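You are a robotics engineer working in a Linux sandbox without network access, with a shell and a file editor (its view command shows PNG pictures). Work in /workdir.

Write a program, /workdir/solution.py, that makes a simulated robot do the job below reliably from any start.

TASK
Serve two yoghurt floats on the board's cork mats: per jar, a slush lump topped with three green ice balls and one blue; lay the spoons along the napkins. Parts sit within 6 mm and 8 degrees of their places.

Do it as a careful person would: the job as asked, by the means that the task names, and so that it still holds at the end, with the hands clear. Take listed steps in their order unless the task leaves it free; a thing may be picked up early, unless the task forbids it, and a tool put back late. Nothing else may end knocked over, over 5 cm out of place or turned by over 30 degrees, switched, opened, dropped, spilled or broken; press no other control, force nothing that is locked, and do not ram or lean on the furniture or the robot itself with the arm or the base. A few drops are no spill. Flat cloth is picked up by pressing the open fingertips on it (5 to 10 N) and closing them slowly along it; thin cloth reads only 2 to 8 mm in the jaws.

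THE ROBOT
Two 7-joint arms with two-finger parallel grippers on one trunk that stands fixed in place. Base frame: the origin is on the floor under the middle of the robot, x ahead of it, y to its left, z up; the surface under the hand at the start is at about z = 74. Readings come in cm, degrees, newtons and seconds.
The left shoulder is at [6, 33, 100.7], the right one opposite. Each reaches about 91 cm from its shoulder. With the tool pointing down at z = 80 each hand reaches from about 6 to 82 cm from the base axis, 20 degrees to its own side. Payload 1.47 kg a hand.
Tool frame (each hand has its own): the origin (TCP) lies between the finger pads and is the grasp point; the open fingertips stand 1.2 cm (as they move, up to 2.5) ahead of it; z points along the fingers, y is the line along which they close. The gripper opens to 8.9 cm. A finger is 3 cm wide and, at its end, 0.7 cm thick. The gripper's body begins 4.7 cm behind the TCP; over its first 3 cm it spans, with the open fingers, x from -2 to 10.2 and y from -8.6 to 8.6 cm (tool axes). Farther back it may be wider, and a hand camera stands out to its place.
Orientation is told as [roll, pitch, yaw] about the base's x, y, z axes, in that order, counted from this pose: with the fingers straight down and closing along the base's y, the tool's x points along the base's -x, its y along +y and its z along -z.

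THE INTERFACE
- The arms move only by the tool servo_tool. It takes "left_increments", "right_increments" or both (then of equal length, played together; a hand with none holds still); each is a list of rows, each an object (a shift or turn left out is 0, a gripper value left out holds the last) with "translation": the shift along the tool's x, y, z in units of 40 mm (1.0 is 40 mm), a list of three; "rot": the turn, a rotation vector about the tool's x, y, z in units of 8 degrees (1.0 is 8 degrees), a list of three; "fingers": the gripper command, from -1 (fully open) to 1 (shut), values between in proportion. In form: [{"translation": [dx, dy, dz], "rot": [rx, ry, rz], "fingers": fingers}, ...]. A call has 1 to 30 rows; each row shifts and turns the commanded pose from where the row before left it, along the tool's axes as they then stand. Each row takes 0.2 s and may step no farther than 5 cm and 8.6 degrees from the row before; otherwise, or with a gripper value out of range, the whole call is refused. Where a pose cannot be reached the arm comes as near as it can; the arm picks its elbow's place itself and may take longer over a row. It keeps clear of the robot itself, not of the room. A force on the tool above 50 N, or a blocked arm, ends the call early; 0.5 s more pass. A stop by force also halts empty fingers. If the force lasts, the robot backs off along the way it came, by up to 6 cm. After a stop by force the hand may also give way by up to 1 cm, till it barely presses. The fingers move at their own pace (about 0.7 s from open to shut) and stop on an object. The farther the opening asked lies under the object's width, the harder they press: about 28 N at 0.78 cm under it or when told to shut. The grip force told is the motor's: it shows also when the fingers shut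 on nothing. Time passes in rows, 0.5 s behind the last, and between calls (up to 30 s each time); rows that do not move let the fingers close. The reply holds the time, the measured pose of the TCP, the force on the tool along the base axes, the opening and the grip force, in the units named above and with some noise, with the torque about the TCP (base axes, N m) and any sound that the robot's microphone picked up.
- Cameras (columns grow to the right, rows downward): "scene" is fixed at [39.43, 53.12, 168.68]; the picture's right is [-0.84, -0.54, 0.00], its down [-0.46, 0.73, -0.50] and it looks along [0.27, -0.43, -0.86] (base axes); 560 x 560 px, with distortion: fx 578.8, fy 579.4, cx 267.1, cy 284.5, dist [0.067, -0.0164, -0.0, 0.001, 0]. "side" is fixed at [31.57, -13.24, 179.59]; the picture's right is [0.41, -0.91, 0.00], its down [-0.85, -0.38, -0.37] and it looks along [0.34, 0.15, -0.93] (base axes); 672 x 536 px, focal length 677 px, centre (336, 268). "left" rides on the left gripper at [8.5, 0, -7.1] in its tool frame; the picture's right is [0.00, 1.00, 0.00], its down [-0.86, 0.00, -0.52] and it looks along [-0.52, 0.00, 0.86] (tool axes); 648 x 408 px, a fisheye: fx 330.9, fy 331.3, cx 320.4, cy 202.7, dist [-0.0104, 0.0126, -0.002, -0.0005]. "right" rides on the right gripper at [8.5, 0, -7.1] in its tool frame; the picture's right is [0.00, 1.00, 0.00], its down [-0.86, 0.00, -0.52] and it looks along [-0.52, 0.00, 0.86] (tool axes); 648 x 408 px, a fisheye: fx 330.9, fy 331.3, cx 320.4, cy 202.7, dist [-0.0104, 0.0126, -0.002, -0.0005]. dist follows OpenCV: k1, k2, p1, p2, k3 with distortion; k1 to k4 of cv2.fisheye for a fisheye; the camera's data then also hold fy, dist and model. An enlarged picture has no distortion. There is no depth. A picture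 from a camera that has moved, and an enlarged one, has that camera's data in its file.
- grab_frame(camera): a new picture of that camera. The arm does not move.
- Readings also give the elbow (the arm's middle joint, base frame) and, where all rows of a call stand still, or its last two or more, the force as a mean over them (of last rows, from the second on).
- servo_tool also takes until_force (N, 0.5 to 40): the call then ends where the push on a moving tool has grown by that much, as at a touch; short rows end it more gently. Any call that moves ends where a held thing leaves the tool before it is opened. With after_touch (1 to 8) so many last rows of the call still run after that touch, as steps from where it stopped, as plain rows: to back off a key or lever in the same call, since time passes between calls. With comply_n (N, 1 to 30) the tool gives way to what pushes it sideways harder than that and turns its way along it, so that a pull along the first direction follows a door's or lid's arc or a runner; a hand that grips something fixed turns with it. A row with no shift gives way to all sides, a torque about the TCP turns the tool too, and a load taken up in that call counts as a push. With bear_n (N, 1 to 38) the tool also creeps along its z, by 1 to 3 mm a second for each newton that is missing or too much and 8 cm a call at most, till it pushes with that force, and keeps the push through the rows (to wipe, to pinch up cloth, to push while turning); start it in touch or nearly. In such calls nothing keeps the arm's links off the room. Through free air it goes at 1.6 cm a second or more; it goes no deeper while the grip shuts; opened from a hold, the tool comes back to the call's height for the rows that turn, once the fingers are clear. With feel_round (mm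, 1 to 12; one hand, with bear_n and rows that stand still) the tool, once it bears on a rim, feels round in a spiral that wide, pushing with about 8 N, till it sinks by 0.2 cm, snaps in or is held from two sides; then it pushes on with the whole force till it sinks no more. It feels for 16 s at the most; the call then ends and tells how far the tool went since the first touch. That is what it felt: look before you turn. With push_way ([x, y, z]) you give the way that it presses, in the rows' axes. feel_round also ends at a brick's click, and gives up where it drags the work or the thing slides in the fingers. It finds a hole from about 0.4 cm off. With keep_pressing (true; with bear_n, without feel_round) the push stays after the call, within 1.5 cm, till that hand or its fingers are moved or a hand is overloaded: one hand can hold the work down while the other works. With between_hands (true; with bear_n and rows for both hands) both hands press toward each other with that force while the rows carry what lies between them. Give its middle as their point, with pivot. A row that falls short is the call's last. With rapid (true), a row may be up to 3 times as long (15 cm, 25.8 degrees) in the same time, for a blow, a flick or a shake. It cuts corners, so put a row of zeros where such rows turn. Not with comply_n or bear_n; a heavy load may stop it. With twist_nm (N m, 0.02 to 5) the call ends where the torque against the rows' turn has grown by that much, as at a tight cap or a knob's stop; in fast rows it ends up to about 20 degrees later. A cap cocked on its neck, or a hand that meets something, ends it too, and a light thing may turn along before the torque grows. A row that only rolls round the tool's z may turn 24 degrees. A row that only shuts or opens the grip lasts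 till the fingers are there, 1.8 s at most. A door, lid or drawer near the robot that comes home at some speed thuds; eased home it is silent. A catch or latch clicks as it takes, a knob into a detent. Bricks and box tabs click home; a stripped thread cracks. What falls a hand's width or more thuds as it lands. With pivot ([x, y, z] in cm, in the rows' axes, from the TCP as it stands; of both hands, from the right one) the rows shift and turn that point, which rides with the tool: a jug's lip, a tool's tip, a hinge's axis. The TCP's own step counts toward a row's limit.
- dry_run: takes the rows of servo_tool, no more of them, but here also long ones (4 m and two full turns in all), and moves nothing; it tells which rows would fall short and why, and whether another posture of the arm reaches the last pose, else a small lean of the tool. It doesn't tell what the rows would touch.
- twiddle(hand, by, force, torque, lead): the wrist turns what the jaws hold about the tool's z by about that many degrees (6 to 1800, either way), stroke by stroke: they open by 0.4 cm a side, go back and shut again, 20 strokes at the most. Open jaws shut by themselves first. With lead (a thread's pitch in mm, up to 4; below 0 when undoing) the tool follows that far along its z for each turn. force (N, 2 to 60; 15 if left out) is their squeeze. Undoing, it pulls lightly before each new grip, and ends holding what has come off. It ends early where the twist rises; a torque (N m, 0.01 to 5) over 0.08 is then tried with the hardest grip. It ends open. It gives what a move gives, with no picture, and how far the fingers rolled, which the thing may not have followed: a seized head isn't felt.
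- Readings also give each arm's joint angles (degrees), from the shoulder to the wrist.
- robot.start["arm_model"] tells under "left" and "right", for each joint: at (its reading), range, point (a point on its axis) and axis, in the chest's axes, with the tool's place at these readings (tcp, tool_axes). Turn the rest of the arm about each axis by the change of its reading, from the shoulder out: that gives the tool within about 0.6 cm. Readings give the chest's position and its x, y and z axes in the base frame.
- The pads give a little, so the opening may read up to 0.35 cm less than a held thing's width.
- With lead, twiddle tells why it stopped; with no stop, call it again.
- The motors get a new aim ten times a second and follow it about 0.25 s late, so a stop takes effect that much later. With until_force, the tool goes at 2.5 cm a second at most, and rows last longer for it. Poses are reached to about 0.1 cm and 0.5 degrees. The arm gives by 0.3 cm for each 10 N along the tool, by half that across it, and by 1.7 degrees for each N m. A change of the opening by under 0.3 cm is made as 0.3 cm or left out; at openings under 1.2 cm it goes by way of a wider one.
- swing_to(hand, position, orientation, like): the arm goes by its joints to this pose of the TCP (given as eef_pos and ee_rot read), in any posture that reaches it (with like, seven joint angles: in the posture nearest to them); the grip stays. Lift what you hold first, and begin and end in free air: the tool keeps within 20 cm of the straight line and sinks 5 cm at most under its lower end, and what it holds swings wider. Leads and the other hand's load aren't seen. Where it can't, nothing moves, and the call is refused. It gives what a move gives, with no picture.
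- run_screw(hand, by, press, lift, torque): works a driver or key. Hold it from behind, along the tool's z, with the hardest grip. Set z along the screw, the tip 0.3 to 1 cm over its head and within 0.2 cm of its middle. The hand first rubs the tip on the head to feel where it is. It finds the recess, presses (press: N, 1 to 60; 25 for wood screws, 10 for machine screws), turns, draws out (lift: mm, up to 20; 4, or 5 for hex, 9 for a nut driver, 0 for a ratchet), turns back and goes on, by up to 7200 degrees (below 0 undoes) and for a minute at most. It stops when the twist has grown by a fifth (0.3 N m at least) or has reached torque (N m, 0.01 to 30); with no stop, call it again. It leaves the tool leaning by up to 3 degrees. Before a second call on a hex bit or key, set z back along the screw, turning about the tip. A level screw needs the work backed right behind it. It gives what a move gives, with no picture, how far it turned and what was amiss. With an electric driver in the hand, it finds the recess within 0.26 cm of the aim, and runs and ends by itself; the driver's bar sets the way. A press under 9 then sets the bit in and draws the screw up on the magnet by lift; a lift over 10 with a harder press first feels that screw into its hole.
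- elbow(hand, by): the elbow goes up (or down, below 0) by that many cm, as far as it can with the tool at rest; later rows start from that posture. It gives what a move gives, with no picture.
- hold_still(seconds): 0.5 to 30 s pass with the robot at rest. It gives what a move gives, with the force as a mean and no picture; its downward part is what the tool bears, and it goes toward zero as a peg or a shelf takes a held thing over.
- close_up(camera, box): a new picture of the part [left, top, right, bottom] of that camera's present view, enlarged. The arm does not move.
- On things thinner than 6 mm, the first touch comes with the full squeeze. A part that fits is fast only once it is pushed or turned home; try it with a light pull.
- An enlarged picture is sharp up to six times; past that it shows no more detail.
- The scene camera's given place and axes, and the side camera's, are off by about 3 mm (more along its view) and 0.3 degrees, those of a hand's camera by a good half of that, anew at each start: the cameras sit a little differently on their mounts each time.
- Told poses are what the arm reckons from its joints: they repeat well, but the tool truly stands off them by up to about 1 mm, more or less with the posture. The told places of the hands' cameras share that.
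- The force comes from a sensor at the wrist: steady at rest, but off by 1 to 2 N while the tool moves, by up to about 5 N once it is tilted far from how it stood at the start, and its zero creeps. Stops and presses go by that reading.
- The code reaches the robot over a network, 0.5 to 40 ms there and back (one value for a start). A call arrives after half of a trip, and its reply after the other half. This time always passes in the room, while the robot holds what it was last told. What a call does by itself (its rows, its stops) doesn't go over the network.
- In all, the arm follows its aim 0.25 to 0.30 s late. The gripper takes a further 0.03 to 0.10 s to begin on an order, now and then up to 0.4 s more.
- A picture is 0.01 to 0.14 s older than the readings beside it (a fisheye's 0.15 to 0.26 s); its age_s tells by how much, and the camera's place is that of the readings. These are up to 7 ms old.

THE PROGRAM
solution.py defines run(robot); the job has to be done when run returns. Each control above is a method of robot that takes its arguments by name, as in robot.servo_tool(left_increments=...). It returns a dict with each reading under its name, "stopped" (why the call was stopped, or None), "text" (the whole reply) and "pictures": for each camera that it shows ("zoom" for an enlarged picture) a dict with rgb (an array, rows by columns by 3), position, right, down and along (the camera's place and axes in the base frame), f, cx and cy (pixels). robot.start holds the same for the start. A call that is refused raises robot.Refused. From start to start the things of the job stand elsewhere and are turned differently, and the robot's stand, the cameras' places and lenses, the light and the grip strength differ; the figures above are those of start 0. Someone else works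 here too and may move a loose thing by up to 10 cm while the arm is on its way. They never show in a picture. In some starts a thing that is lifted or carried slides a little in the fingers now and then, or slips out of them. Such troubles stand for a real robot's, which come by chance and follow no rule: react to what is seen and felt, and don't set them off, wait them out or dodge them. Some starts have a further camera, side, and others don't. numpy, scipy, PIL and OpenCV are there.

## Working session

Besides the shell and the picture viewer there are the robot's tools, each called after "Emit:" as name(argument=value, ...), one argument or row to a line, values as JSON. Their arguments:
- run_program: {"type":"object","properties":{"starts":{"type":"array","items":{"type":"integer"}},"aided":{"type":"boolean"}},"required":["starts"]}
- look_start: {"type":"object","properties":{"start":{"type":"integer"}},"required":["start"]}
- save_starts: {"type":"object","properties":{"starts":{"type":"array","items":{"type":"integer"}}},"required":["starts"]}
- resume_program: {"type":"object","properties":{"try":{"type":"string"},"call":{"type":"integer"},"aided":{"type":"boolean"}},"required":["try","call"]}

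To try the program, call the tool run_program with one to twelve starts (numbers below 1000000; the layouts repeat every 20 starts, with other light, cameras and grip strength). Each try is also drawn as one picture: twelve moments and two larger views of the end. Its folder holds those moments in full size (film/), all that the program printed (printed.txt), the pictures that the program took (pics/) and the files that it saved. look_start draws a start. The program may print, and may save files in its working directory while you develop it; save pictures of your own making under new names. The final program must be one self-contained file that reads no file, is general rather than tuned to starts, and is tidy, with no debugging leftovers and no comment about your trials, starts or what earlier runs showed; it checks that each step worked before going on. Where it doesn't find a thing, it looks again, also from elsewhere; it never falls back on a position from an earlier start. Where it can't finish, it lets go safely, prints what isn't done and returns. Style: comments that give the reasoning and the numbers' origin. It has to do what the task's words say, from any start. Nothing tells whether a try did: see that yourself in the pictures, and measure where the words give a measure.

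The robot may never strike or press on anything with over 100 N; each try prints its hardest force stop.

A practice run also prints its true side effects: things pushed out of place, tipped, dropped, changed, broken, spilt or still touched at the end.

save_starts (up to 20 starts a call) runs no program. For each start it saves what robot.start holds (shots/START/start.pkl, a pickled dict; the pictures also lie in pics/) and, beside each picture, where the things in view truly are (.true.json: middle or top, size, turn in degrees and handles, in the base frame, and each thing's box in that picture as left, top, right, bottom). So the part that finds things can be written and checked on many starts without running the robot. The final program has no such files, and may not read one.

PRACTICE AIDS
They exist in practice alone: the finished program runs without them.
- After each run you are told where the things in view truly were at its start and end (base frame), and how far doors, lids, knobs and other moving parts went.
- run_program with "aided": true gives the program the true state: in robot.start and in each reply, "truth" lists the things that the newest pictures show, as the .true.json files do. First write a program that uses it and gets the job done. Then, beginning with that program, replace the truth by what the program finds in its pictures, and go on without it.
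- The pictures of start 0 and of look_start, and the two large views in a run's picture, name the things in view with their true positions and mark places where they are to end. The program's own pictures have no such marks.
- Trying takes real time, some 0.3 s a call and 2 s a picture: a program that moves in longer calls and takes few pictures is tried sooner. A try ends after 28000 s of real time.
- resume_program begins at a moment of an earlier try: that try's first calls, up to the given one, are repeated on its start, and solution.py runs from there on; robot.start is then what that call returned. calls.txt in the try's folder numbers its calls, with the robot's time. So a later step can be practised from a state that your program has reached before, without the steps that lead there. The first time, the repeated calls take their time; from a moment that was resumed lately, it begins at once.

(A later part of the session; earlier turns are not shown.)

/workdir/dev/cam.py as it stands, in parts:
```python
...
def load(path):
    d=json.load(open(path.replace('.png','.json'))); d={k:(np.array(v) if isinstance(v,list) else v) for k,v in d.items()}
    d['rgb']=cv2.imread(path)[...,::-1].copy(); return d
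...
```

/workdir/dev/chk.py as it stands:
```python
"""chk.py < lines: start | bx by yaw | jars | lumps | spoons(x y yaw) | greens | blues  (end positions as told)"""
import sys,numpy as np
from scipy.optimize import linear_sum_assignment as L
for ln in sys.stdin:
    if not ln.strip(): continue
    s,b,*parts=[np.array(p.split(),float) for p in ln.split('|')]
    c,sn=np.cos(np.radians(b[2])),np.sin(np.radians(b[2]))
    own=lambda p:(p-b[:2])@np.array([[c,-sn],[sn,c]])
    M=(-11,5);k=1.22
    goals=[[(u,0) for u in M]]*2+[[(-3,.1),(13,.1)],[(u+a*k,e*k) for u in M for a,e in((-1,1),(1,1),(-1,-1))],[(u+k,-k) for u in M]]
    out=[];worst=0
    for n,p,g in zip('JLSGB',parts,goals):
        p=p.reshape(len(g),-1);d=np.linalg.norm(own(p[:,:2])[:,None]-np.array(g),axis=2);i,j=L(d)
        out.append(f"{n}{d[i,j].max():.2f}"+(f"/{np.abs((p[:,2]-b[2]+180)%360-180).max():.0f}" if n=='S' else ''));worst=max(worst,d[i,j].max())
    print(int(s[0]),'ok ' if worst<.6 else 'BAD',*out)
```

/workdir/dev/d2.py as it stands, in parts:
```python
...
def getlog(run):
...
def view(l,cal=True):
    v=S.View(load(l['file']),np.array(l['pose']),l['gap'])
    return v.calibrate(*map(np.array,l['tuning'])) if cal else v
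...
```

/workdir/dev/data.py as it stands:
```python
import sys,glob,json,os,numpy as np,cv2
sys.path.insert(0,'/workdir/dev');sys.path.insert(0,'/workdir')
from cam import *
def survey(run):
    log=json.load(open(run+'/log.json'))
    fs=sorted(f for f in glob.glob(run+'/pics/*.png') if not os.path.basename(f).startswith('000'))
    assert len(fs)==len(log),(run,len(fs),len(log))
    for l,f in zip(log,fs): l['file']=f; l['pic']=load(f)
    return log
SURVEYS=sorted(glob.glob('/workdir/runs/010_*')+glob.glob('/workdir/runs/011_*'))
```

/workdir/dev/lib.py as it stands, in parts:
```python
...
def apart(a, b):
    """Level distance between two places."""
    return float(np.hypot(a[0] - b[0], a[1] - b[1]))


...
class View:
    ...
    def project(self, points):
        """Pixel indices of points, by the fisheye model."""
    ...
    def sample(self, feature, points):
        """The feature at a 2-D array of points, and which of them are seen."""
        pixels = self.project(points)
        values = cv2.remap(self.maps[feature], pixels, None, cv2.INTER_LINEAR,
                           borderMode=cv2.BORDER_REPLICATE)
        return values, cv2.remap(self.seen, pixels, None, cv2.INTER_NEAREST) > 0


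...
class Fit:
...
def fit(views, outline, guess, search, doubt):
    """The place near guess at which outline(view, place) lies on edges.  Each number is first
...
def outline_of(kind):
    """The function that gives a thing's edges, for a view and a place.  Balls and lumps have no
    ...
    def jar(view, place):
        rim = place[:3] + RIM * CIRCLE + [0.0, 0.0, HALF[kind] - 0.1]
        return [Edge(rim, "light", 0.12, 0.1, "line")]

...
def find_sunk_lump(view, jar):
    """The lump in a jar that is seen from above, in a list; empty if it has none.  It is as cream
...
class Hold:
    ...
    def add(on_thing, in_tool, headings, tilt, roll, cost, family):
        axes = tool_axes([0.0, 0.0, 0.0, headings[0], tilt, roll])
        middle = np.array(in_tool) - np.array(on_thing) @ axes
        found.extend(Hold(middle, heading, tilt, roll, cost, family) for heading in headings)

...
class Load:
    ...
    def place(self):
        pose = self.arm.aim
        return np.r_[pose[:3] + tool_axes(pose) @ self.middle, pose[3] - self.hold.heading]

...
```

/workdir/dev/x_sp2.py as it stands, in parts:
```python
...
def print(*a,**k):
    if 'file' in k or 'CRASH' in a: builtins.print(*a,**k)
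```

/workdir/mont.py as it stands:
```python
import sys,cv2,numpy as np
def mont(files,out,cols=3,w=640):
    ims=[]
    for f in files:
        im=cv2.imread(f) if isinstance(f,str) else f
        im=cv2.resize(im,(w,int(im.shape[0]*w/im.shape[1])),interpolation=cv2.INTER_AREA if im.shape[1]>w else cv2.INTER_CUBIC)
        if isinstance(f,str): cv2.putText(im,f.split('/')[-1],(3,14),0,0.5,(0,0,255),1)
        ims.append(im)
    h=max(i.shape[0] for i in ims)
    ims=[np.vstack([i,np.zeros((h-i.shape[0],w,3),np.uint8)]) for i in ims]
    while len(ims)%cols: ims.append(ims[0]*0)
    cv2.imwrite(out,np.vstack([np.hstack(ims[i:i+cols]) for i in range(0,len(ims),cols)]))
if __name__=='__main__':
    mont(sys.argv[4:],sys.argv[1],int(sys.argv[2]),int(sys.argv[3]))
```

```bash
cd /workdir; cp solution.py dev/solution_072.py; python3 dev/chk.py <<'E'
3010|45.7 7.5 162|56.1 4.2 41 9.1|56.1 4.1 41 9.1|48.5 6.6 162 33.3 11.6 162|42.7 9.9 57.8 5 54.5 3.2 56.9 2.6 41.8 7.5 39.4 8.2|40.4 10.5 55.5 5.7
3011|69.4 17.4 -84|68.3 28.3 69.9 12.3|69.8 12.4 68.4 28.3|70.8 4.4 -84 69.2 20.4 -84|71.5 11.2 70.9 13.7 66.8 29.6 68.4 13.6 69.9 27.2 69.4 29.8|68.9 11 67.3 27
3012|57.4 9.2 -89|57.2 20.2 57.5 4.2|57.4 4.3 57.2 20.3|57.8 -3.7 -89 57.6 12.2 -89|58.8 5.7 56 21.6 58.6 21.6 58.7 3 58.6 19.1 56.1 5.4|56.4 3.1 56.2 19
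3013|62.4 3.9 -84|62.9 -1.1 61.3 14.8|62.9 -1 61.2 14.9|62.2 7 -84 63.8 -9 -84|59.9 16 62.6 16.3 64.2 .4 62.6 13.8 64.5 -2.3 61.4 .2|60.2 13.4 62.1 -2.3
3014|56.5 8.9 0|45.5 8.8 61.5 8.9|61.5 9 45.4 8.8|69.5 9.2 0 53.6 9.1 0|46.7 10.2 60.2 10.3 62.8 10.2 60.1 7.6 44.3 10.1 44.1 7.5|46.6 7.8 62.6 7.7
3015|49.3 8.9 0|38.4 9 54.3 9|54.3 8.8 38.3 9.1|62.4 9.2 -1 46.3 9.3 0|37.1 7.7 37.1 10.2 52.9 7.7 39.5 10.1 55.4 10.3 52.9 10.3|55.4 7.8 39.5 7.7
3016|68.3 15.7 99|70.2 4.8 67.6 20.6|70 4.8 67.5 20.6|66 28.5 100 68.7 12.6 99|69 19.7 69 3.3 66.2 21.6 68.7 5.9 66.5 19.2 71.5 3.9|71.2 6.2 68.7 22.1
3017|64.3 -7 5|69.3 -6.5 53.3 -8.1|69.2 -6.4 53.2 -7.9|61.4 -7.2 5 77.3 -5.9 5|70.3 -5.1 68 -5.4 68.2 -7.8 54.4 -6.7 51.9 -6.8 52 -9.4|70.5 -7.4 54.7 -9.2
3018|57 5.5 -87|57.3 .6 56.5 16.4|57.6 .3 56.5 16.5|57 8.6 -87 57.8 -7.5 -87|57.6 17.8 57.9 15.3 55.1 17.6 58.4 1.9 56 1.9 58.6 -.5|55.2 15.2 56.1 -.6
3019|41.1 -2.3 -169|51.9 -.3 36.1 -3.4|36.1 -3.3 51.8 -.3|44 -1.9 -169 28.4 -5.2 -169|37.3 -1.8 35.1 -5 53 1.2 51 -1.9 53.3 -1.2 37.4 -4.3|50.6 .6 34.6 -2.4
E
cd dev; python3 lumpsheet.py <<'E'
072_start3010 56.1 4.2 41 9.1
072_start3011 68.3 28.3 69.9 12.3
072_start3012 57.2 20.2 57.5 4.2
072_start3013 62.9 -1.1 61.3 14.8
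072_start3014 45.5 8.8 61.5 8.9
072_start3015 38.4 9 54.3 9
072_start3016 70.2 4.8 67.6 20.6
072_start3017 69.3 -6.5 53.3 -8.1
072_start3018 57.3 .6 56.5 16.4
072_start3019 51.9 -.3 36.1 -3.4
061_start2009 60.9 -6.4 62.8 9.5
E
```

```text
3010 ok  J0.12 L0.08 S0.18/0 G0.23 B0.25
3011 ok  J0.13 L0.15 S0.10/0 G0.31 B0.14
3012 ok  J0.01 L0.13 S0.15/0 G0.28 B0.20
3013 ok  J0.06 L0.08 S0.11/0 G0.29 B0.29
3014 ok  J0.10 L0.14 S0.20/0 G0.25 B0.17
3015 ok  J0.14 L0.20 S0.30/1 G0.25 B0.17
3016 ok  J0.18 L0.04 S0.17/1 G0.14 B0.18
3017 ok  J0.15 L0.18 S0.14/0 G0.26 B0.29
3018 ok  J0.11 L0.40 S0.11/0 G0.24 B0.18
3019 ok  J0.17 L0.14 S0.32/0 G0.34 B0.21
```

View /tmp/a.png

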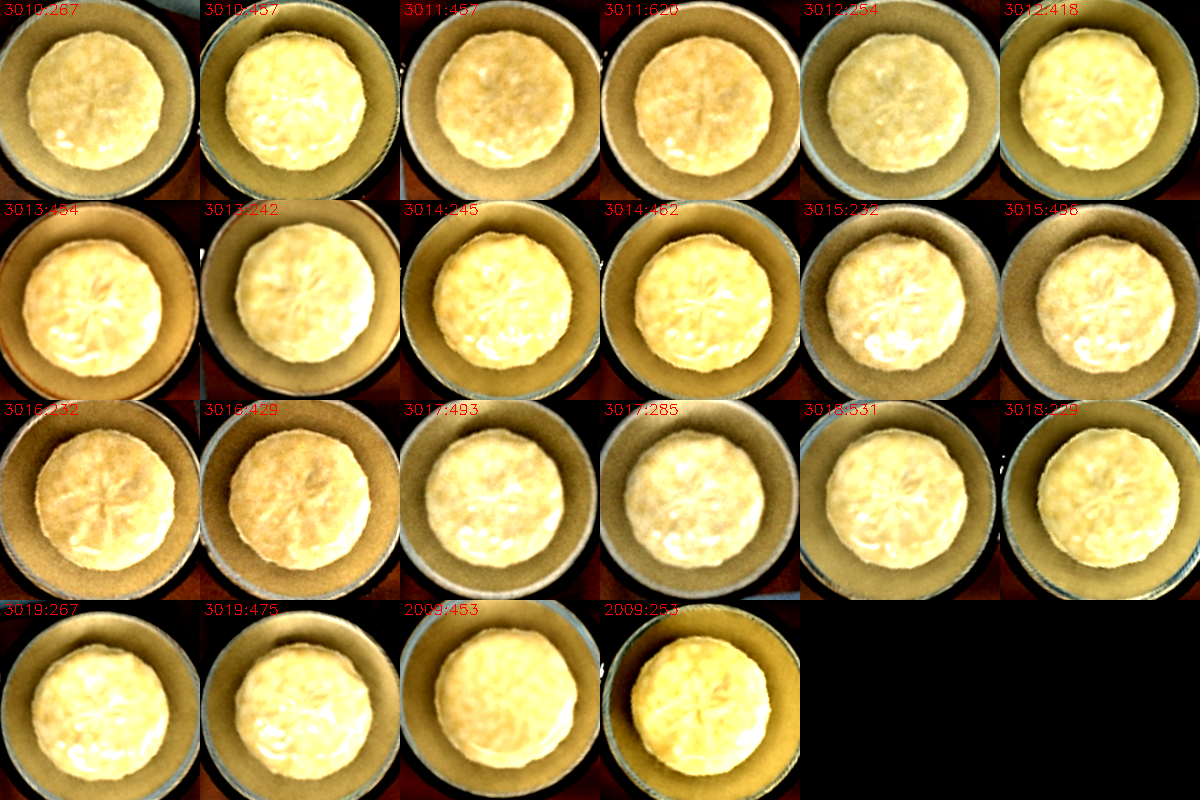

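```bash
cd /workdir/dev; cat > flipdata.py <<'E'
"""collect top views of lumps lying flat in jars (no balls), with truth tilt"""
from d2 import *
import pickle
from multiprocessing import Pool
def one(run):
    out=[]
    try: log=getlog(run)
    except Exception as e: return out
    for i,l in enumerate(log):
        if not l['truth'] or not l['tuning'] or l['gap']<8: continue
        lumps=[t for t in l['truth'] if t['name']=='slush lump' and abs(t['centre'][2]-79.9)<0.3]
        if not lumps: continue
        j=json.load(open(l['file'][:-4]+'.json'));eye=np.array(j['position'])
        for t in lumps:
            if S.apart(eye,t['centre'])>1.6 or eye[2]>105: continue
            if any('ice ball' in b['name'] and S.apart(b['centre'],t['centre'])<4 for b in l['truth']): continue
            jars=[b for b in l['truth'] if b['name']=='glass jar' and S.apart(b['centre'],t['centre'])<3]
            if not jars: continue
            out.append(dict(run=run,i=i,l={k:l[k] for k in('file','pose','gap','tuning','hand')},lump=np.r_[t['centre'],t['yaw']],tilt=t['tilt'],jar=np.r_[jars[0]['centre'],0],eye=eye))
    return out
if __name__=='__main__':
    runs=sorted(os.path.dirname(f) for f in glob.glob('/workdir/runs/*/log.json'))
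    with Pool(4) as p: d=sum(p.map(one,runs),[])
    pickle.dump(d,open('/tmp/flip.pkl','wb'))
    print(len(runs),len(d),[(os.path.basename(x['run']),x['i'],x['tilt']) for x in d if x['tilt']>20])
E
nproc; time python3 flipdata.py
```

```text
2
152 425 [('029_start169', 16, 180), ('029_start169', 17, 180), ('035_start169', 17, 180), ('035_start169', 18, 180), ('044_start484', 38, 180), ('044_start484', 39, 180), ('044_start611', 37, 180), ('046_start910', 23, 180), ('046_start910', 24, 180), ('046_start937', 28, 180), ('046_start937', 29, 180), ('046_start937', 59, 180), ('046_start937', 60, 180)]
real	0m4.539s
user	0m2.367s
sys	0m0.519s
```

```bash
cd /workdir/dev; cat > flipview.py <<'E'
from d2 import *
import pickle
d=pickle.load(open('/tmp/flip.pkl','rb'))
def rect(x,SZ=200,R=3.2):
    v=view(x['l']);p=x['lump']
    g=np.stack(np.broadcast_arrays(p[0]+np.linspace(R,-R,SZ)[:,None],p[1]+np.linspace(R,-R,SZ),p[2]+1.0),-1)
    im=cv2.remap(np.asarray(v.picture['rgb'])[...,::-1].copy(),v.project(g),None,cv2.INTER_CUBIC).astype(float)
    m=np.median(im[60:140,60:140],(0,1))
    im=np.clip((np.log(im+8)-np.log(m+8)).mean(2)*600+140,0,255).astype(np.uint8)
    im=cv2.cvtColor(im,cv2.COLOR_GRAY2BGR)
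    cv2.putText(im,f"{os.path.basename(x['run'])[:3]}_{x['run'].split('start')[-1]}:{x['i']} {x['tilt']} {m.max():.0f}",(3,14),0,.45,(0,0,255),1)
    return im
if __name__=='__main__':
    f=[x for x in d if x['tilt']>20];rng=np.random.default_rng(0);u=[x for x in d if x['tilt']<20]
    ims=[rect(x) for x in f+[u[k] for k in rng.choice(len(u),17,False)]]
    cv2.imwrite('/tmp/a.png',np.vstack([np.hstack(ims[i:i+6]) for i in range(0,30,6)]))
E
python3 flipview.py
```

```text
(no output)
```

View /tmp/a.png

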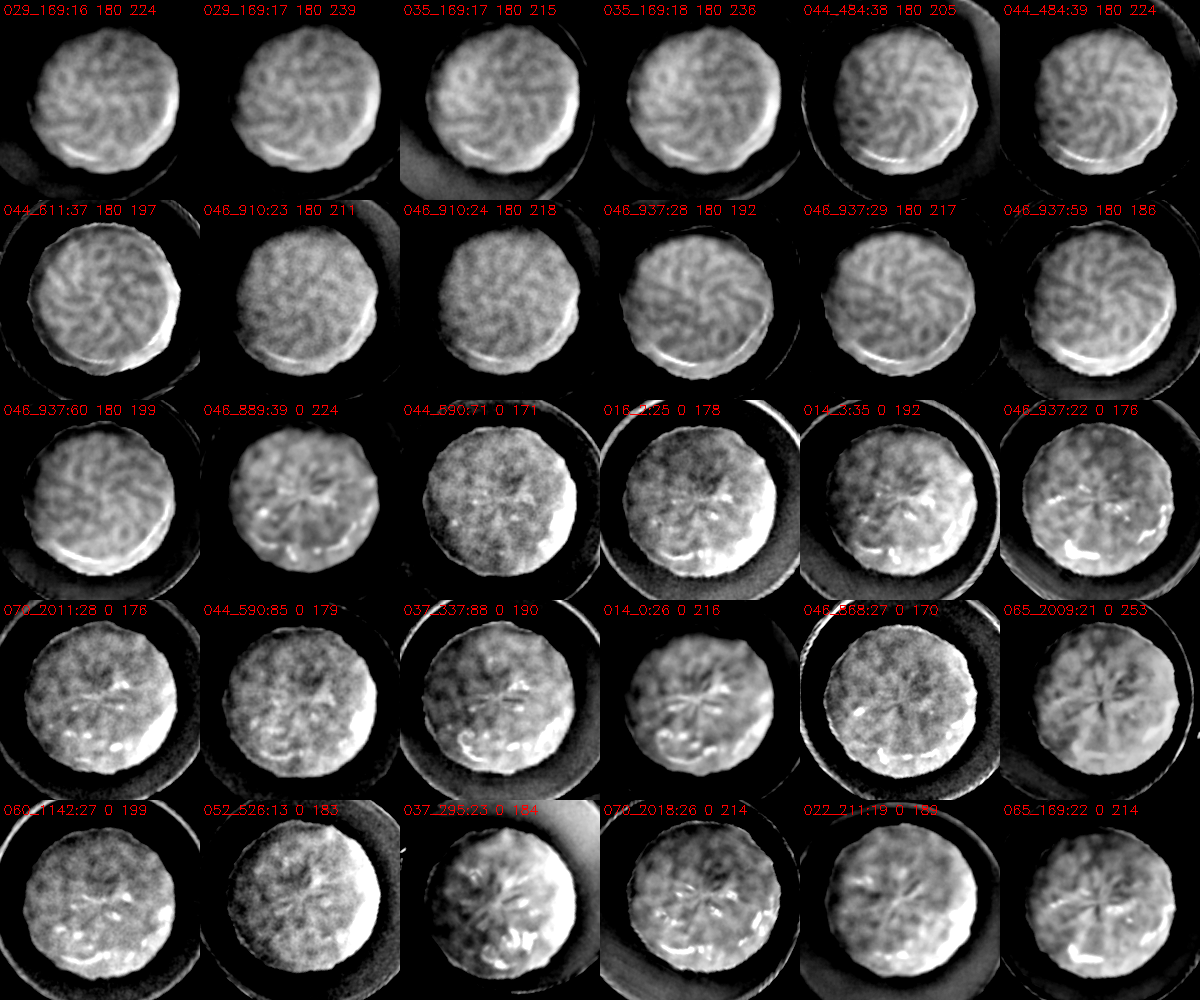

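```bash
cd /workdir/dev; cat > flipfeat.py <<'E'
from d2 import *
import pickle
from scipy import ndimage as N
from multiprocessing import Pool
d=pickle.load(open('/tmp/flip.pkl','rb'))
def one(x):
    v=view(x['l']);rim=S.fit([v],S.outline_of('jar'),x['jar'],(1,1,0,0),(2,2,.02,.04));jar=x['jar'].copy();jar[:2]=rim.place[:2]
    f=S.find_sunk_lump(v,jar)
    if not f or f[0].tilt: return None
    p=f[0].place;a=np.arange(-2.8,2.81,.05)
    g=np.stack(np.broadcast_arrays(p[0]+a[:,None],p[1]+a,p[2]+1.3),-1)
    v.maps['B']=np.float32(v.rgb[...,2]/150)
    L,seen=v.sample('light',g);B=v.sample('B',g)[0];burnt=v.sample('burnt',g)[0]
    return dict(x,L=np.log(L+.05),B=np.log(B+.05),seen=seen,burnt=burnt,p=p)
if __name__=='__main__':
    with Pool(2) as p: o=p.map(one,d)
    print(sum(x is None for x in o));pickle.dump([x for x in o if x],open('/tmp/flip2.pkl','wb'))
E
time python3 flipfeat.py; cat > flipf2.py <<'E'
from d2 import *
import pickle
from scipy import ndimage as N
d=pickle.load(open('/tmp/flip2.pkl','rb'));y=np.array([x['tilt']>20 for x in d])
a=np.arange(-2.8,2.81,.05);X,Y=np.meshgrid(a,a,indexing='ij');R=np.hypot(X,Y)
def show(n,f):
    f=np.array(f);print(n,'flip',np.sort(f[y])[[0,len(f[y])//2,-2,-1]].round(4),'up',np.percentile(f[~y],[0,1,5,50,95,99,100]).round(4))
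np.set_printoptions(precision=4)
for ch in 'LB':
  for s1,s2,r in((.1,.4,1.2),(.15,.5,1.2),(.2,.6,1.2),(.15,.5,1.6),(.2,.6,1.5),(.1,.3,1.8),(.07,.2,1.8),(.1,.4,.7)):
    def f(x):
        m=(R<r+.3)*1.;G=lambda s:N.gaussian_filter(x[ch]*m,s/.05)/(N.gaussian_filter(m,s/.05)+1e-9)
        return (G(s1)-G(s2))[R<r].std()
    show(f'{ch} {s1} {s2} {r}',[f(x) for x in d])
ims=[]
for ch in 'LB':
  for k in(y,~y):
    m=np.mean([x[ch]-np.median(x[ch][R<1.5]) for x,t in zip(d,k) if t],0);ims.append(cv2.resize(np.clip(m[::-1,::-1]*900+128,0,255).astype(np.uint8),(300,300)))
cv2.imwrite('/tmp/a.png',np.hstack(ims))
E
python3 flipf2.py
```

```text
0
L 0.1 0.4 1.2 flip [0.0132 0.0147 0.0158 0.016 ] up [0.0148 0.021  0.024  0.0281 0.0345 0.0375 0.0401]
L 0.15 0.5 1.2 flip [0.0097 0.0121 0.0131 0.0131] up [0.0119 0.0173 0.0193 0.0233 0.0287 0.0322 0.0343]
L 0.2 0.6 1.2 flip [0.0081 0.0109 0.0124 0.013 ] up [0.0092 0.0142 0.0154 0.0192 0.025  0.0285 0.0301]
L 0.15 0.5 1.6 flip [0.0102 0.0119 0.0127 0.0128] up [0.0115 0.0158 0.0178 0.0217 0.0273 0.0308 0.0322]
L 0.2 0.6 1.5 flip [0.0083 0.0106 0.0114 0.0122] up [0.0095 0.0138 0.015  0.0186 0.023  0.0274 0.0291]
L 0.1 0.3 1.8 flip [0.0134 0.0139 0.0151 0.0153] up [0.0123 0.0164 0.0191 0.0225 0.0273 0.0292 0.0311]
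L 0.07 0.2 1.8 flip [0.0129 0.0138 0.015  0.0153] up [0.0114 0.0149 0.0173 0.0204 0.0248 0.0256 0.0278]
L 0.1 0.4 0.7 flip [0.0132 0.0166 0.0181 0.0182] up [0.0136 0.0163 0.021  0.0274 0.0353 0.039  0.0426]
B 0.1 0.4 1.2 flip [0.0243 0.0264 0.0277 0.0301] up [0.0334 0.0347 0.037  0.0416 0.0487 0.0508 0.053 ]
B 0.15 0.5 1.2 flip [0.0172 0.0199 0.0216 0.0217] up [0.0257 0.0267 0.0282 0.0325 0.0393 0.0419 0.043 ]
B 0.2 0.6 1.2 flip [0.0135 0.0165 0.0191 0.0198] up [0.0202 0.0203 0.0214 0.0257 0.0327 0.0352 0.0378]
B 0.15 0.5 1.6 flip [0.0175 0.02   0.0212 0.0212] up [0.0229 0.025  0.0268 0.0311 0.0374 0.0411 0.0437]
B 0.2 0.6 1.5 flip [0.0137 0.0165 0.0177 0.0187] up [0.018  0.0198 0.0208 0.0251 0.0312 0.034  0.0396]
B 0.1 0.3 1.8 flip [0.0231 0.0246 0.0257 0.028 ] up [0.0277 0.0289 0.0307 0.0345 0.0394 0.0421 0.0435]
B 0.07 0.2 1.8 flip [0.023  0.0251 0.0262 0.0283] up [0.0267 0.0275 0.0286 0.032  0.0367 0.0382 0.0398]
B 0.1 0.4 0.7 flip [0.0262 0.0294 0.0314 0.033 ] up [0.0256 0.028  0.0309 0.038  0.0483 0.0515 0.0526]
real	0m13.394s
user	0m21.864s
sys	0m0.572s
```

View /tmp/a.png

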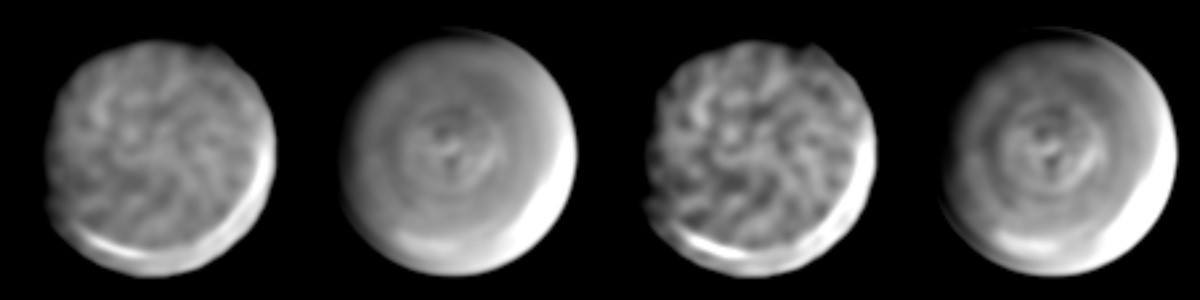

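```bash
cd /workdir/dev; cat > flipf3.py <<'E'
from d2 import *
import pickle
from scipy import ndimage as N
d=pickle.load(open('/tmp/flip2.pkl','rb'));y=np.array([x['tilt']>20 for x in d])
a=np.arange(-2.8,2.81,.05);X,Y=np.meshgrid(a,a,indexing='ij');R=np.hypot(X,Y);A=np.degrees(np.arctan2(Y,X))%360
np.set_printoptions(precision=4)
def show(n,f):
    f=np.array(f);print(n,'flip',np.sort(f[y])[[0,len(f[y])//2,-2,-1]].round(4),'up',np.percentile(f[~y],[0,1,5,50,95,100]).round(4),'ratio %.2f'%(f[~y].min()/f[y].max()));return f
def band(im,s1,s2,r):
    m=(R<r+.3)*1.;G=lambda s:N.gaussian_filter(im*m,s/.05)/(N.gaussian_filter(m,s/.05)+1e-9)
    return (G(s1)-G(s2))[R<r]
for k in(-1,-.5,0,.5,1):
  for s1,s2,r in((.15,.5,1.2),(.12,.5,1.4),(.15,.8,1.3)):
    show(f'k{k} {s1} {s2} {r}',[band(x['L']*(1-k)+k*x['B'],s1,s2,r).std() for x in d])
# radial profile on the lamp side
rs=np.arange(1,2.6,.1)
for lo,hi in((165,205),(215,260),(120,160),(20,80)):
  P=np.array([[x['B'][(abs(R-r)<.06)&(A>lo)&(A<hi)].mean()-np.median(x['B'][R<1.5]) for r in rs] for x in d])
  print(lo,hi);np.set_printoptions(precision=2)
  print(rs);print(P[y].mean(0));print(P[y].std(0));print(P[~y].mean(0));print(P[~y].std(0))
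print('burnt',np.percentile([x['burnt'][R<1.3].mean() for x in d],[50,90,95,99,100]))
E
python3 flipf3.py
```

```text
k-1 0.15 0.5 1.2 flip [0.0043 0.0061 0.007  0.0072] up [0.0059 0.0098 0.0123 0.0166 0.022  0.0285] ratio 0.83
k-1 0.12 0.5 1.4 flip [0.0049 0.0066 0.0075 0.0079] up [0.0079 0.0104 0.0139 0.0185 0.0247 0.0326] ratio 0.99
k-1 0.15 0.8 1.3 flip [0.0082 0.0109 0.0127 0.0142] up [0.007  0.0116 0.015  0.0206 0.0275 0.0356] ratio 0.49
k-0.5 0.15 0.5 1.2 flip [0.0063 0.0084 0.0093 0.0093] up [0.0023 0.0116 0.0149 0.0193 0.0245 0.0311] ratio 0.24
k-0.5 0.12 0.5 1.4 flip [0.0077 0.0097 0.0106 0.0107] up [0.0028 0.0134 0.0168 0.0216 0.0279 0.0351] ratio 0.26
k-0.5 0.15 0.8 1.3 flip [0.0093 0.0131 0.0149 0.015 ] up [0.0027 0.0137 0.0177 0.0233 0.0308 0.0391] ratio 0.18
k0 0.15 0.5 1.2 flip [0.0097 0.0121 0.0131 0.0131] up [0.0119 0.0173 0.0193 0.0233 0.0287 0.0343] ratio 0.90
k0 0.12 0.5 1.4 flip [0.0121 0.0143 0.0149 0.0152] up [0.0143 0.0196 0.0223 0.0265 0.0326 0.0387] ratio 0.94
k0 0.15 0.8 1.3 flip [0.0122 0.0162 0.018  0.0192] up [0.0134 0.0201 0.0219 0.0275 0.0351 0.0449] ratio 0.70
k0.5 0.15 0.5 1.2 flip [0.0133 0.016  0.0172 0.0174] up [0.0199 0.022  0.0237 0.0276 0.0335 0.038 ] ratio 1.15
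k0.5 0.12 0.5 1.4 flip [0.0169 0.0194 0.0202 0.0205] up [0.0239 0.0256 0.0277 0.0323 0.0388 0.0437] ratio 1.17
k0.5 0.15 0.8 1.3 flip [0.016  0.0198 0.0224 0.0239] up [0.024  0.0251 0.0265 0.0322 0.0406 0.0515] ratio 1.01
k1 0.15 0.5 1.2 flip [0.0172 0.0199 0.0216 0.0217] up [0.0257 0.0267 0.0282 0.0325 0.0393 0.043 ] ratio 1.18
k1 0.12 0.5 1.4 flip [0.0218 0.0244 0.0254 0.0268] up [0.03   0.0316 0.0337 0.0387 0.0462 0.0507] ratio 1.12
k1 0.15 0.8 1.3 flip [0.0201 0.0243 0.027  0.0288] up [0.0287 0.0298 0.0315 0.0374 0.0469 0.0584] ratio 0.99
165 205
[1.  1.1 1.2 1.3 1.4 1.5 1.6 1.7 1.8 1.9 2.  2.1 2.2 2.3 2.4 2.5]
[-0.02 -0.01 -0.    0.01  0.02  0.02  0.01  0.    0.01  0.06  0.1   0.08  0.07  0.07 -0.05 -0.27]
[0.03 0.03 0.03 0.04 0.04 0.04 0.04 0.04 0.04 0.04 0.05 0.05 0.05 0.04 0.07 0.08]
[ 0.02  0.03  0.03  0.03  0.04  0.05  0.07  0.09  0.1   0.1   0.09  0.09  0.09  0.09 -0.07 -0.29]
[0.03 0.04 0.04 0.04 0.05 0.06 0.05 0.05 0.06 0.06 0.06 0.05 0.06 0.06 0.08 0.09]
215 260
[1.  1.1 1.2 1.3 1.4 1.5 1.6 1.7 1.8 1.9 2.  2.1 2.2 2.3 2.4 2.5]
[ 0.02  0.02  0.02  0.02  0.03  0.02  0.01  0.01  0.02  0.06  0.13  0.17  0.16  0.13 -0.04 -0.29]
[0.02 0.03 0.03 0.03 0.03 0.03 0.03 0.03 0.03 0.04 0.04 0.05 0.07 0.06 0.09 0.08]
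[ 0.03  0.03  0.02  0.03  0.03  0.04  0.05  0.07  0.12  0.18  0.21  0.24  0.25  0.21  0.   -0.3 ]
[0.03 0.03 0.04 0.04 0.04 0.05 0.05 0.05 0.06 0.07 0.08 0.08 0.09 0.1  0.1  0.09]
120 160
[1.  1.1 1.2 1.3 1.4 1.5 1.6 1.7 1.8 1.9 2.  2.1 2.2 2.3 2.4 2.5]
[-0.02 -0.01 -0.01 -0.01 -0.01 -0.02 -0.02 -0.03 -0.02  0.02  0.05  0.   -0.03 -0.05 -0.17 -0.32]
[0.02 0.02 0.02 0.03 0.04 0.04 0.04 0.04 0.04 0.04 0.08 0.09 0.08 0.05 0.07 0.09]
[-0.01 -0.01 -0.01 -0.    0.01  0.02  0.02  0.01  0.01  0.01 -0.   -0.04 -0.06 -0.07 -0.19 -0.34]
[0.04 0.05 0.06 0.05 0.06 0.06 0.05 0.06 0.07 0.08 0.08 0.07 0.07 0.06 0.08 0.09]
20 80
[1.  1.1 1.2 1.3 1.4 1.5 1.6 1.7 1.8 1.9 2.  2.1 2.2 2.3 2.4 2.5]
[ 0.02  0.02  0.02  0.02  0.01 -0.01 -0.02 -0.03 -0.05 -0.07 -0.12 -0.18 -0.24 -0.27 -0.4  -0.64]
[0.02 0.03 0.04 0.04 0.04 0.04 0.05 0.05 0.05 0.05 0.06 0.06 0.06 0.06 0.13 0.16]
[-0.04 -0.05 -0.05 -0.04 -0.03 -0.04 -0.05 -0.07 -0.09 -0.12 -0.13 -0.16 -0.19 -0.19 -0.38 -0.69]
[0.03 0.04 0.05 0.04 0.04 0.04 0.04 0.04 0.04 0.04 0.05 0.06 0.06 0.06 0.08 0.1 ]
burnt [0.   0.03 0.16 0.93 1.  ]
```

```bash
cd /workdir; grep -n "def plan_pry" -A75 src/e_plan.py; grep -n "def plan_stroke" -A45 src/e_plan.py; cat dev/x_right.py dev/wrap.py
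```

```text
383:def plan_pry(room, arm, jar, lump):
384-    """The poses of a stroke that topples a lump onto its underside, or None.  One finger of the
385-    open hand goes down behind its top and pushes it against the glass, which levers its foot out.
386-    The path is that of a point near its crest, along the way that it falls and above the jar's
387-    middle.  With them comes the shift that the lump needs if the finger can't get behind it."""
388-    way = unit(lump.place[3] + 180.0)
389-    across = np.cross(UP, way)
390-    ahead, leaning = (lump.place - jar.place)[:3] @ way, lump.tilt < 60.0
391-    behind = ahead - (1.1 if leaning else HALF["lump"] + 0.4)
392-    path = np.array([(0.0, 3.0), (0.3, 3.0), (0.85, 3.35), (1.4, 3.1), (1.7, 2.2)]) @ [way, UP]
393-    bearing, best = arm.bearing(jar.place), (-np.inf, None)
394-    turn, tilt, roll, aside = combinations(
395-        np.arange(-30.0, 31.0, 15.0), np.arange(-16.0, 33.0, 8.0), np.arange(-16.0, 17.0, 8.0),
396-        np.arange(-0.6, 0.7, 0.3)).T
397-    parts = gripper(OPEN)
398-    for side, finger in ((1.0, parts[:3]), (-1.0, parts[4:7])):
399-        heading = bearing + wrap(lump.place[3] + 90.0 * side + turn - bearing)
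400-        edge = np.array([0.0, side * OPEN / 2, tip(OPEN)])
401-        poses = np.array([pose_with(jar.place[:3] + point + np.outer(aside, across), edge, heading,
402-                                    tilt, roll) for point in path])
403-        # A slanting top is met by the pad's lowest corner; pushed lower down, it would wedge.
404-        poses[..., 2] += leaning * PAD * np.abs(np.sin(np.radians(tilt)))
405-        # How far back each pose could go, and how far on, before the finger meets the glass.
406-        points = np.array([carried(row, np.vstack(finger)) for row in poses]) - jar.place[:3]
407-        chord = np.sqrt(np.maximum((MOUTH - 0.22) ** 2 - (points @ across) ** 2, 0.0))
408-        chord[points[..., 2] > HALF["jar"] + 0.3] = np.inf
409-        back, on = (chord + points @ way).min(2), (chord - points @ way).min(2)
410-        start = np.maximum(-back[0], behind)
411-        short = np.maximum(-on, 0.0)
412-        poses[..., :3] += np.vstack([start, -short[1:]])[..., None] * way
413-        score = np.min([rate(room, arm, row, np.vstack(parts), [jar]) for row in poses[[0, -1]]], 0)
414-        score -= (4.0 * (start - behind + short.sum(0)) + (turn / 15.0) ** 2 + np.abs(aside)
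415-                  + (tilt ** 2 + roll ** 2) / 600.0)
416-        fits = ((back + on).min(0) > 0.1) & (short.max(0) < 0.5)
417-        score[~fits | (start > max(behind + 0.2, -0.5))] = -np.inf
418-        k = score.argmax()
419-        if score[k] > best[0]:    # 1.2 ahead of the axis, it would meet the glass
420-            best = score[k], (poses[:, k], way * max(min(start[k] + 2.1, 1.0) - ahead, 0.2))
421-    return best[1]
422-
423-
424-def route(room, arm, goal, cloud, heights, tilts, skip=()):
425-    """Waypoints to a pose: up, across and down, as low and as straight as there is room for, and
426-    on the way tilted by no more than the first of the tilts that the arm's reach allows."""
427-    start = arm.aim
428-    across = unit(direction(start, goal) + 90.0)
429-    ends = itertools.product(*[sorted({max(height, pose[2]) for height in heights})
430-                               for pose in (start, goal)])
431-    ways = sorted(itertools.product(tilts, ends, (0.0, -8.0, 8.0, -15.0, 15.0, -24.0, 24.0),
432-                                    (0.75, 0.5, 0.25)),
433-                  key=lambda way: (way[0], 0.7 * way[1][0] + 0.3 * way[1][1] + 0.12 * abs(way[2])))
434-    best = -np.inf, None
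435-    for tilt, (leaving, arriving), aside, part in ways:
436-        first, last = raised(start, leaving), raised(goal, arriving)
437-        straight = first + part * (last - first)
438-        middle = shifted(straight, aside * across)
439-        middle[2], middle[4] = min(middle[2], leaving), min(middle[4], tilt)
440-        bent = np.abs(middle - straight).max() > 1.0
441-        poses = np.vstack([np.linspace(a, b, 3 + int(np.abs(b - a).max() / 2.0))
442-                           for a, b in ((first, middle), (middle, last))])
443-        room_left = room.room_at(poses, cloud, skip)
444-        # Where the way begins or ends in a tight place, it need not be roomier than that.
445-        margin = min(room_left.min() - min(1.5, room_left[0], room_left[-1]) + 0.2,
446-                     arm.slack(poses).min() + 0.8,
447-                     middle[0] - min(24.0, first[0], last[0]) + 0.1)      # nearer is the trunk
448-        if margin > best[0]:
449-            best = margin, [first, middle, last, goal] if bent else [first, last, goal]
450-        if margin > 0.0:
451-            break
452-    return best[1]
346:def plan_stroke(arm, jar, thing, others, by):
347-    """First and last pose of a stroke that shifts a thing within a jar, with the shut fingertips
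348-    resting on it; None if the fingers don't fit.  A lump is dragged along, while a ball rolls
349-    and so goes half as far as the fingers."""
350-    rolls = thing.kind in BALLS
351-    turn, tilt, roll, x, y, back = touches(rolls)
352-    heading, flat, back = arm.bearing(jar.place) + turn, np.isnan(back), np.nan_to_num(back)
353-    fingers = tool_axes(pose_with(0.0, UP, heading, tilt, roll))[..., 2]
354-    normal = np.where(flat[:, None], -fingers, UP)
355-    rolled = rolls * (normal[:, 2:] * by - np.outer(normal @ by, UP))
356-    touch = thing.place[:3] + HALF[thing.kind] * normal - rolled / 2 - back[:, None] * unit(heading)
357-    first = pose_with(touch, np.c_[x, y, np.full_like(x, tip(0.0))], heading, tilt, roll)
358-    last = first + np.c_[by + rolled, np.zeros_like(rolled)]
359-    sideways = np.abs(unit(heading + 90.0) @ by)
360-    cost = (0.2 * np.abs(x) + (1.0 + flat) * (tilt ** 2 + 2.0 * roll ** 2) / 400.0
361-            + np.abs(heading - arm.aim[3]) / 180.0
362-            + back * (0.3 + sideways)             # a drag beside its middle would turn the lump
363-            + rolls * 2.0 * np.maximum(np.abs(y) + sideways / 2 - 0.4, 0.0))
364-    slack = np.minimum(arm.slack(first), arm.slack(shifted(last, 5.0 * UP)))
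365-    cost += 0.5 * np.maximum(1.5 - slack, 0.0)
366-    order = np.flatnonzero(slack > 0.0)
367-    order = order[cost[order].argsort()]
368-    cloud = np.vstack([gripper(0.0)[k] for k in (0, 1, 2, 4, 5, 6)])
369-    for part in np.array_split(order, 6):         # the cheapest first: this takes long
370-        points = np.hstack([carried(first[part], cloud), carried(last[part], cloud)])
371-        inside = points[..., 2] < jar.place[2] + HALF["jar"] + 0.5
372-        spare = MOUTH - (distances(points, jar.place) * inside).max(1)
373-        for ball in others:
374-            gap = np.linalg.norm(points - ball.place[:3], axis=2).min(1) - RADIUS[ball.kind]
375-            spare = np.minimum(spare, 2.0 * gap)
376-        if (spare > 0.15).any():
377-            merit = np.where(spare > 0.15, 5.0 * np.minimum(spare, 0.45) - cost[part], -np.inf)
378-            best = part[merit.argmax()]
379-            return first[best], last[best]
380-    return None
381-
382-
383-def plan_pry(room, arm, jar, lump):
384-    """The poses of a stroke that topples a lump onto its underside, or None.  One finger of the
385-    open hand goes down behind its top and pushes it against the glass, which levers its foot out.
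386-    The path is that of a point near its crest, along the way that it falls and above the jar's
387-    middle.  With them comes the shift that the lump needs if the finger can't get behind it."""
388-    way = unit(lump.place[3] + 180.0)
389-    across = np.cross(UP, way)
390-    ahead, leaning = (lump.place - jar.place)[:3] @ way, lump.tilt < 60.0
391-    behind = ahead - (1.1 if leaning else HALF["lump"] + 0.4)

def run(robot):
    j = DevJob(robot); j.strokes = 6
    try:
        j.clear_hands(); j.survey(); j.review()
    except Exception:
        traceback.print_exc(file=NOTES); print('CRASH', traceback.format_exc()[-300:])
    json.dump(LOG, open('log.json', 'w'))


# dev wrapper
import json, time, traceback
np.set_printoptions(precision=2, suppress=True, linewidth=200)
LOG = []
NOTES = open('notes.txt', 'w')
_init = Trouble.__init__
def _noted(self, *a):
    _init(self, *a)
    if not isinstance(self, OutOfReach): print('TROUBLE', *a, file=NOTES)
Trouble.__init__ = _noted
class DevJob(Job):
    def photo(self, arm):
        arm.settle()
        d = self.robot.grab_frame(camera=arm.hand)
        import inspect
        fr = [f.function for f in inspect.stack()[1:5]]
        LOG.append(dict(hand=arm.hand, pose=arm.aim.tolist(), gap=arm.gap, truth=d.get('truth'), by=fr, t=d.get('time_s'),
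                        tuning=[np.array(a).tolist() for a in self.tuning[arm]] if arm in self.tuning else None,
                        load=self.load and [self.load.thing.kind, self.load.middle.tolist(), self.load.hold.heading],
                        board=None if self.room.board is None else self.room.board.tolist(),
                        slots=[None if s.thing is None else s.thing.place.tolist() for s in self.slots]))
        return View(d["pictures"][arm.hand], arm.aim, arm.gap)
    def note(self, *what):
        print(f"[{len(LOG)} t{self.link.reading['time_s']:.0f}]", *[round(float(w), 2) if isinstance(w, (float, np.floating)) else tuple(map(float, w)) if isinstance(w, tuple) and np.ndim(w[0]) == 0 else w for w in what], file=NOTES, flush=True)
    def survey(self):
        super().survey()
        self.note("survey", self.room.board, [sum(t.kind == k for t in self.room.things) for k in KINDS])
    def take(self, plan):
        super().take(plan)
        self.note("took", plan.thing.place, self.load.middle, plan.arm.gap, plan.arm.read("grip_force"))
    def release(self):
        a = self.load.arm
        self.note("release", a.aim, a.gap, a.read("grip_force"), np.array(a.read("contact_force")))
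        super().release()
    def clear_hands(self):
        self.note("clear", *[a.gap for a in self.arms], self.link.reading.get("text", "")[:0])
        super().clear_hands()
_servo = Link.play
def servo(self, rows, gap=None, **o):
    try: st = _servo(self, rows, gap, **o)
    except OutOfReach:
        print("   short:", *[f'{a.hand} {w[-1].round()} {a.aim.round()} {np.round(a.read("joint angles"))} {a.slack(w[-1]):.1f}' for a, w in rows.items()], [v[-70:] for k, v in self.reading.items() if "out of reach" in k], file=NOTES)
        raise
    snd = [l for l in self.reading["text"].splitlines() if "sound" in l.lower() or "heard" in l.lower()]
    if (st and "until_force" not in o) or snd: print("   servo:", st, snd, self.reading["time_s"], file=NOTES)
    return st
Link.play = servo
_swing = Arm.swing_home
def swing(self):
    print("   swing", self.hand, self.aim, self.read("joint angles"), file=NOTES); _swing(self)
Arm.swing_home = swing
def run(robot):
    try:
        DevJob(robot).run()
    except Exception:
        traceback.print_exc(file=NOTES); print('CRASH', traceback.format_exc()[-300:])
    json.dump(LOG, open('log.json', 'w'))
```

```bash
cd /workdir/dev; cat > /tmp/t.py <<'E'
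import sys;sys.path.insert(0,'/workdir/dev')
from d2 import *
seen=set()
for f in sorted(glob.glob('/workdir/runs/*/log.json')):
    for l in json.load(open(f)):
        for t in (l.get('truth') or []) if isinstance(l,dict) else []:
            if t['name']=='slush lump' and t['tilt']>3:
                j=[b for b in l['truth'] if b['name']=='glass jar' and S.apart(b['centre'],t['centre'])<3]
                if 'load' in l and l['load'] and l['load'][0]=='lump': continue
                seen.add((t['tilt'],round(t['centre'][2]-(j[0]['centre'][2] if j else 74),1),round(S.apart(j[0]['centre'],t['centre']),1) if j else -1))
print(sorted(seen))
print([t for t in json.load(open('/workdir/runs/046_start937/log.json'))[29]['truth'] if t['name']=='slush lump'])
E
python3 /tmp/t.py; sed -n 180,190p ../runs/061_start2009/calls.txt | cut -c1-150; cat x_lumps.py
```

```text
[(37, 1.0, 0.9), (38, 1.0, 0.9), (38, 1.1, 0.9), (40, 1.1, 1.0), (41, 1.1, 1.0), (42, 1.1, 1.0), (43, 1.1, 1.0), (44, 1.1, 0.9), (44, 1.1, 1.0), (44, 1.1, 1.1), (45, 1.1, 1.0), (45, 1.1, 1.1), (46, 1.1, 0.9), (46, 1.1, 1.1), (48, 1.1, 1.0), (48, 1.1, 1.1), (50, 1.1, 1.0), (51, 1.1, 1.0), (51, 1.1, 1.1), (52, 1.1, 1.0), (53, 1.1, 1.0), (53, 1.2, 0.9), (53, 1.2, 1.0), (53, 1.2, 1.1), (54, 1.2, 1.0), (54, 1.2, 1.1), (55, 1.2, 1.1), (56, 1.2, 1.1), (57, 1.2, 1.1), (60, 1.2, 1.1), (63, 1.2, 0.9), (63, 1.2, 1.0), (63, 1.2, 1.2), (64, 1.2, 1.2), (66, 1.2, 1.2), (66, 1.3, 1.2), (67, 1.2, 1.3), (84, 1.2, 0.1), (84, 1.2, 0.2), (84, 1.2, 0.7), (84, 1.2, 0.8), (84, 1.2, 0.9), (84, 1.2, 1.1), (84, 1.2, 1.4), (90, 1.3, 0.3), (90, 1.3, 0.4), (90, 1.3, 0.6), (90, 1.3, 0.9), (90, 1.3, 1.0), (90, 1.3, 1.1), (90, 1.3, 1.2), (94, 1.2, 1.0), (96, 1.2, 0.1), (96, 1.2, 0.2), (96, 1.2, 0.3), (96, 1.2, 0.4), (96, 1.2, 0.5), (96, 1.2, 0.6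), (96, 1.2, 0.7), (96, 1.2, 0.8), (96, 1.2, 0.9), (96, 1.2, 1.0), (96, 1.2, 1.1), (96, 1.2, 1.3), (96, 1.2, 1.4), (96, 1.2, 1.5), (123, 1.4, 0.9), (180, 0.1, 0.1), (180, 0.1, 0.2), (180, 0.1, 0.3), (180, 0.1, 0.4), (180, 0.1, 0.5), (180, 0.1, 0.6), (180, 0.1, 0.7), (180, 0.1, 0.8), (180, 0.1, 0.9), (180, 0.1, 1.0), (180, 0.1, 1.1)]
[{'name': 'slush lump', 'centre': [69.4, -6.5, 79.9], 'size': [5.0, 4.9, 2.6], 'yaw': -162.0, 'tilt': 180, 'foot_top_z': [78.6, 81.2]}, {'name': 'slush lump', 'centre': [53.5, -8.0, 79.9], 'size': [5.0, 4.9, 2.6], 'yaw': -157.0, 'tilt': 0, 'foot_top_z': [78.6, 81.2]}]
180 253.1 s servo_tool
181 254.1 s hold_still
182 255.5 s servo_tool
183 256.9 s servo_tool
184 258.9 s servo_tool
185 259.9 s hold_still
186 259.9 s grab_frame
187 261.2 s servo_tool
188 263.6 s servo_tool
189 265.0 s servo_tool
190 269.2 s servo_tool

class Stop(Exception): pass
class LumpJob(DevJob):
    def serve(self, slot):
        if self.slots.index(slot) >= 4: raise Stop
        super().serve(slot)
def run(robot):
    try: LumpJob(robot).run()
    except Stop: pass
    except Exception:
        traceback.print_exc(file=NOTES); print('CRASH', traceback.format_exc()[-300:])
    json.dump(LOG, open('log.json', 'w'))
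```

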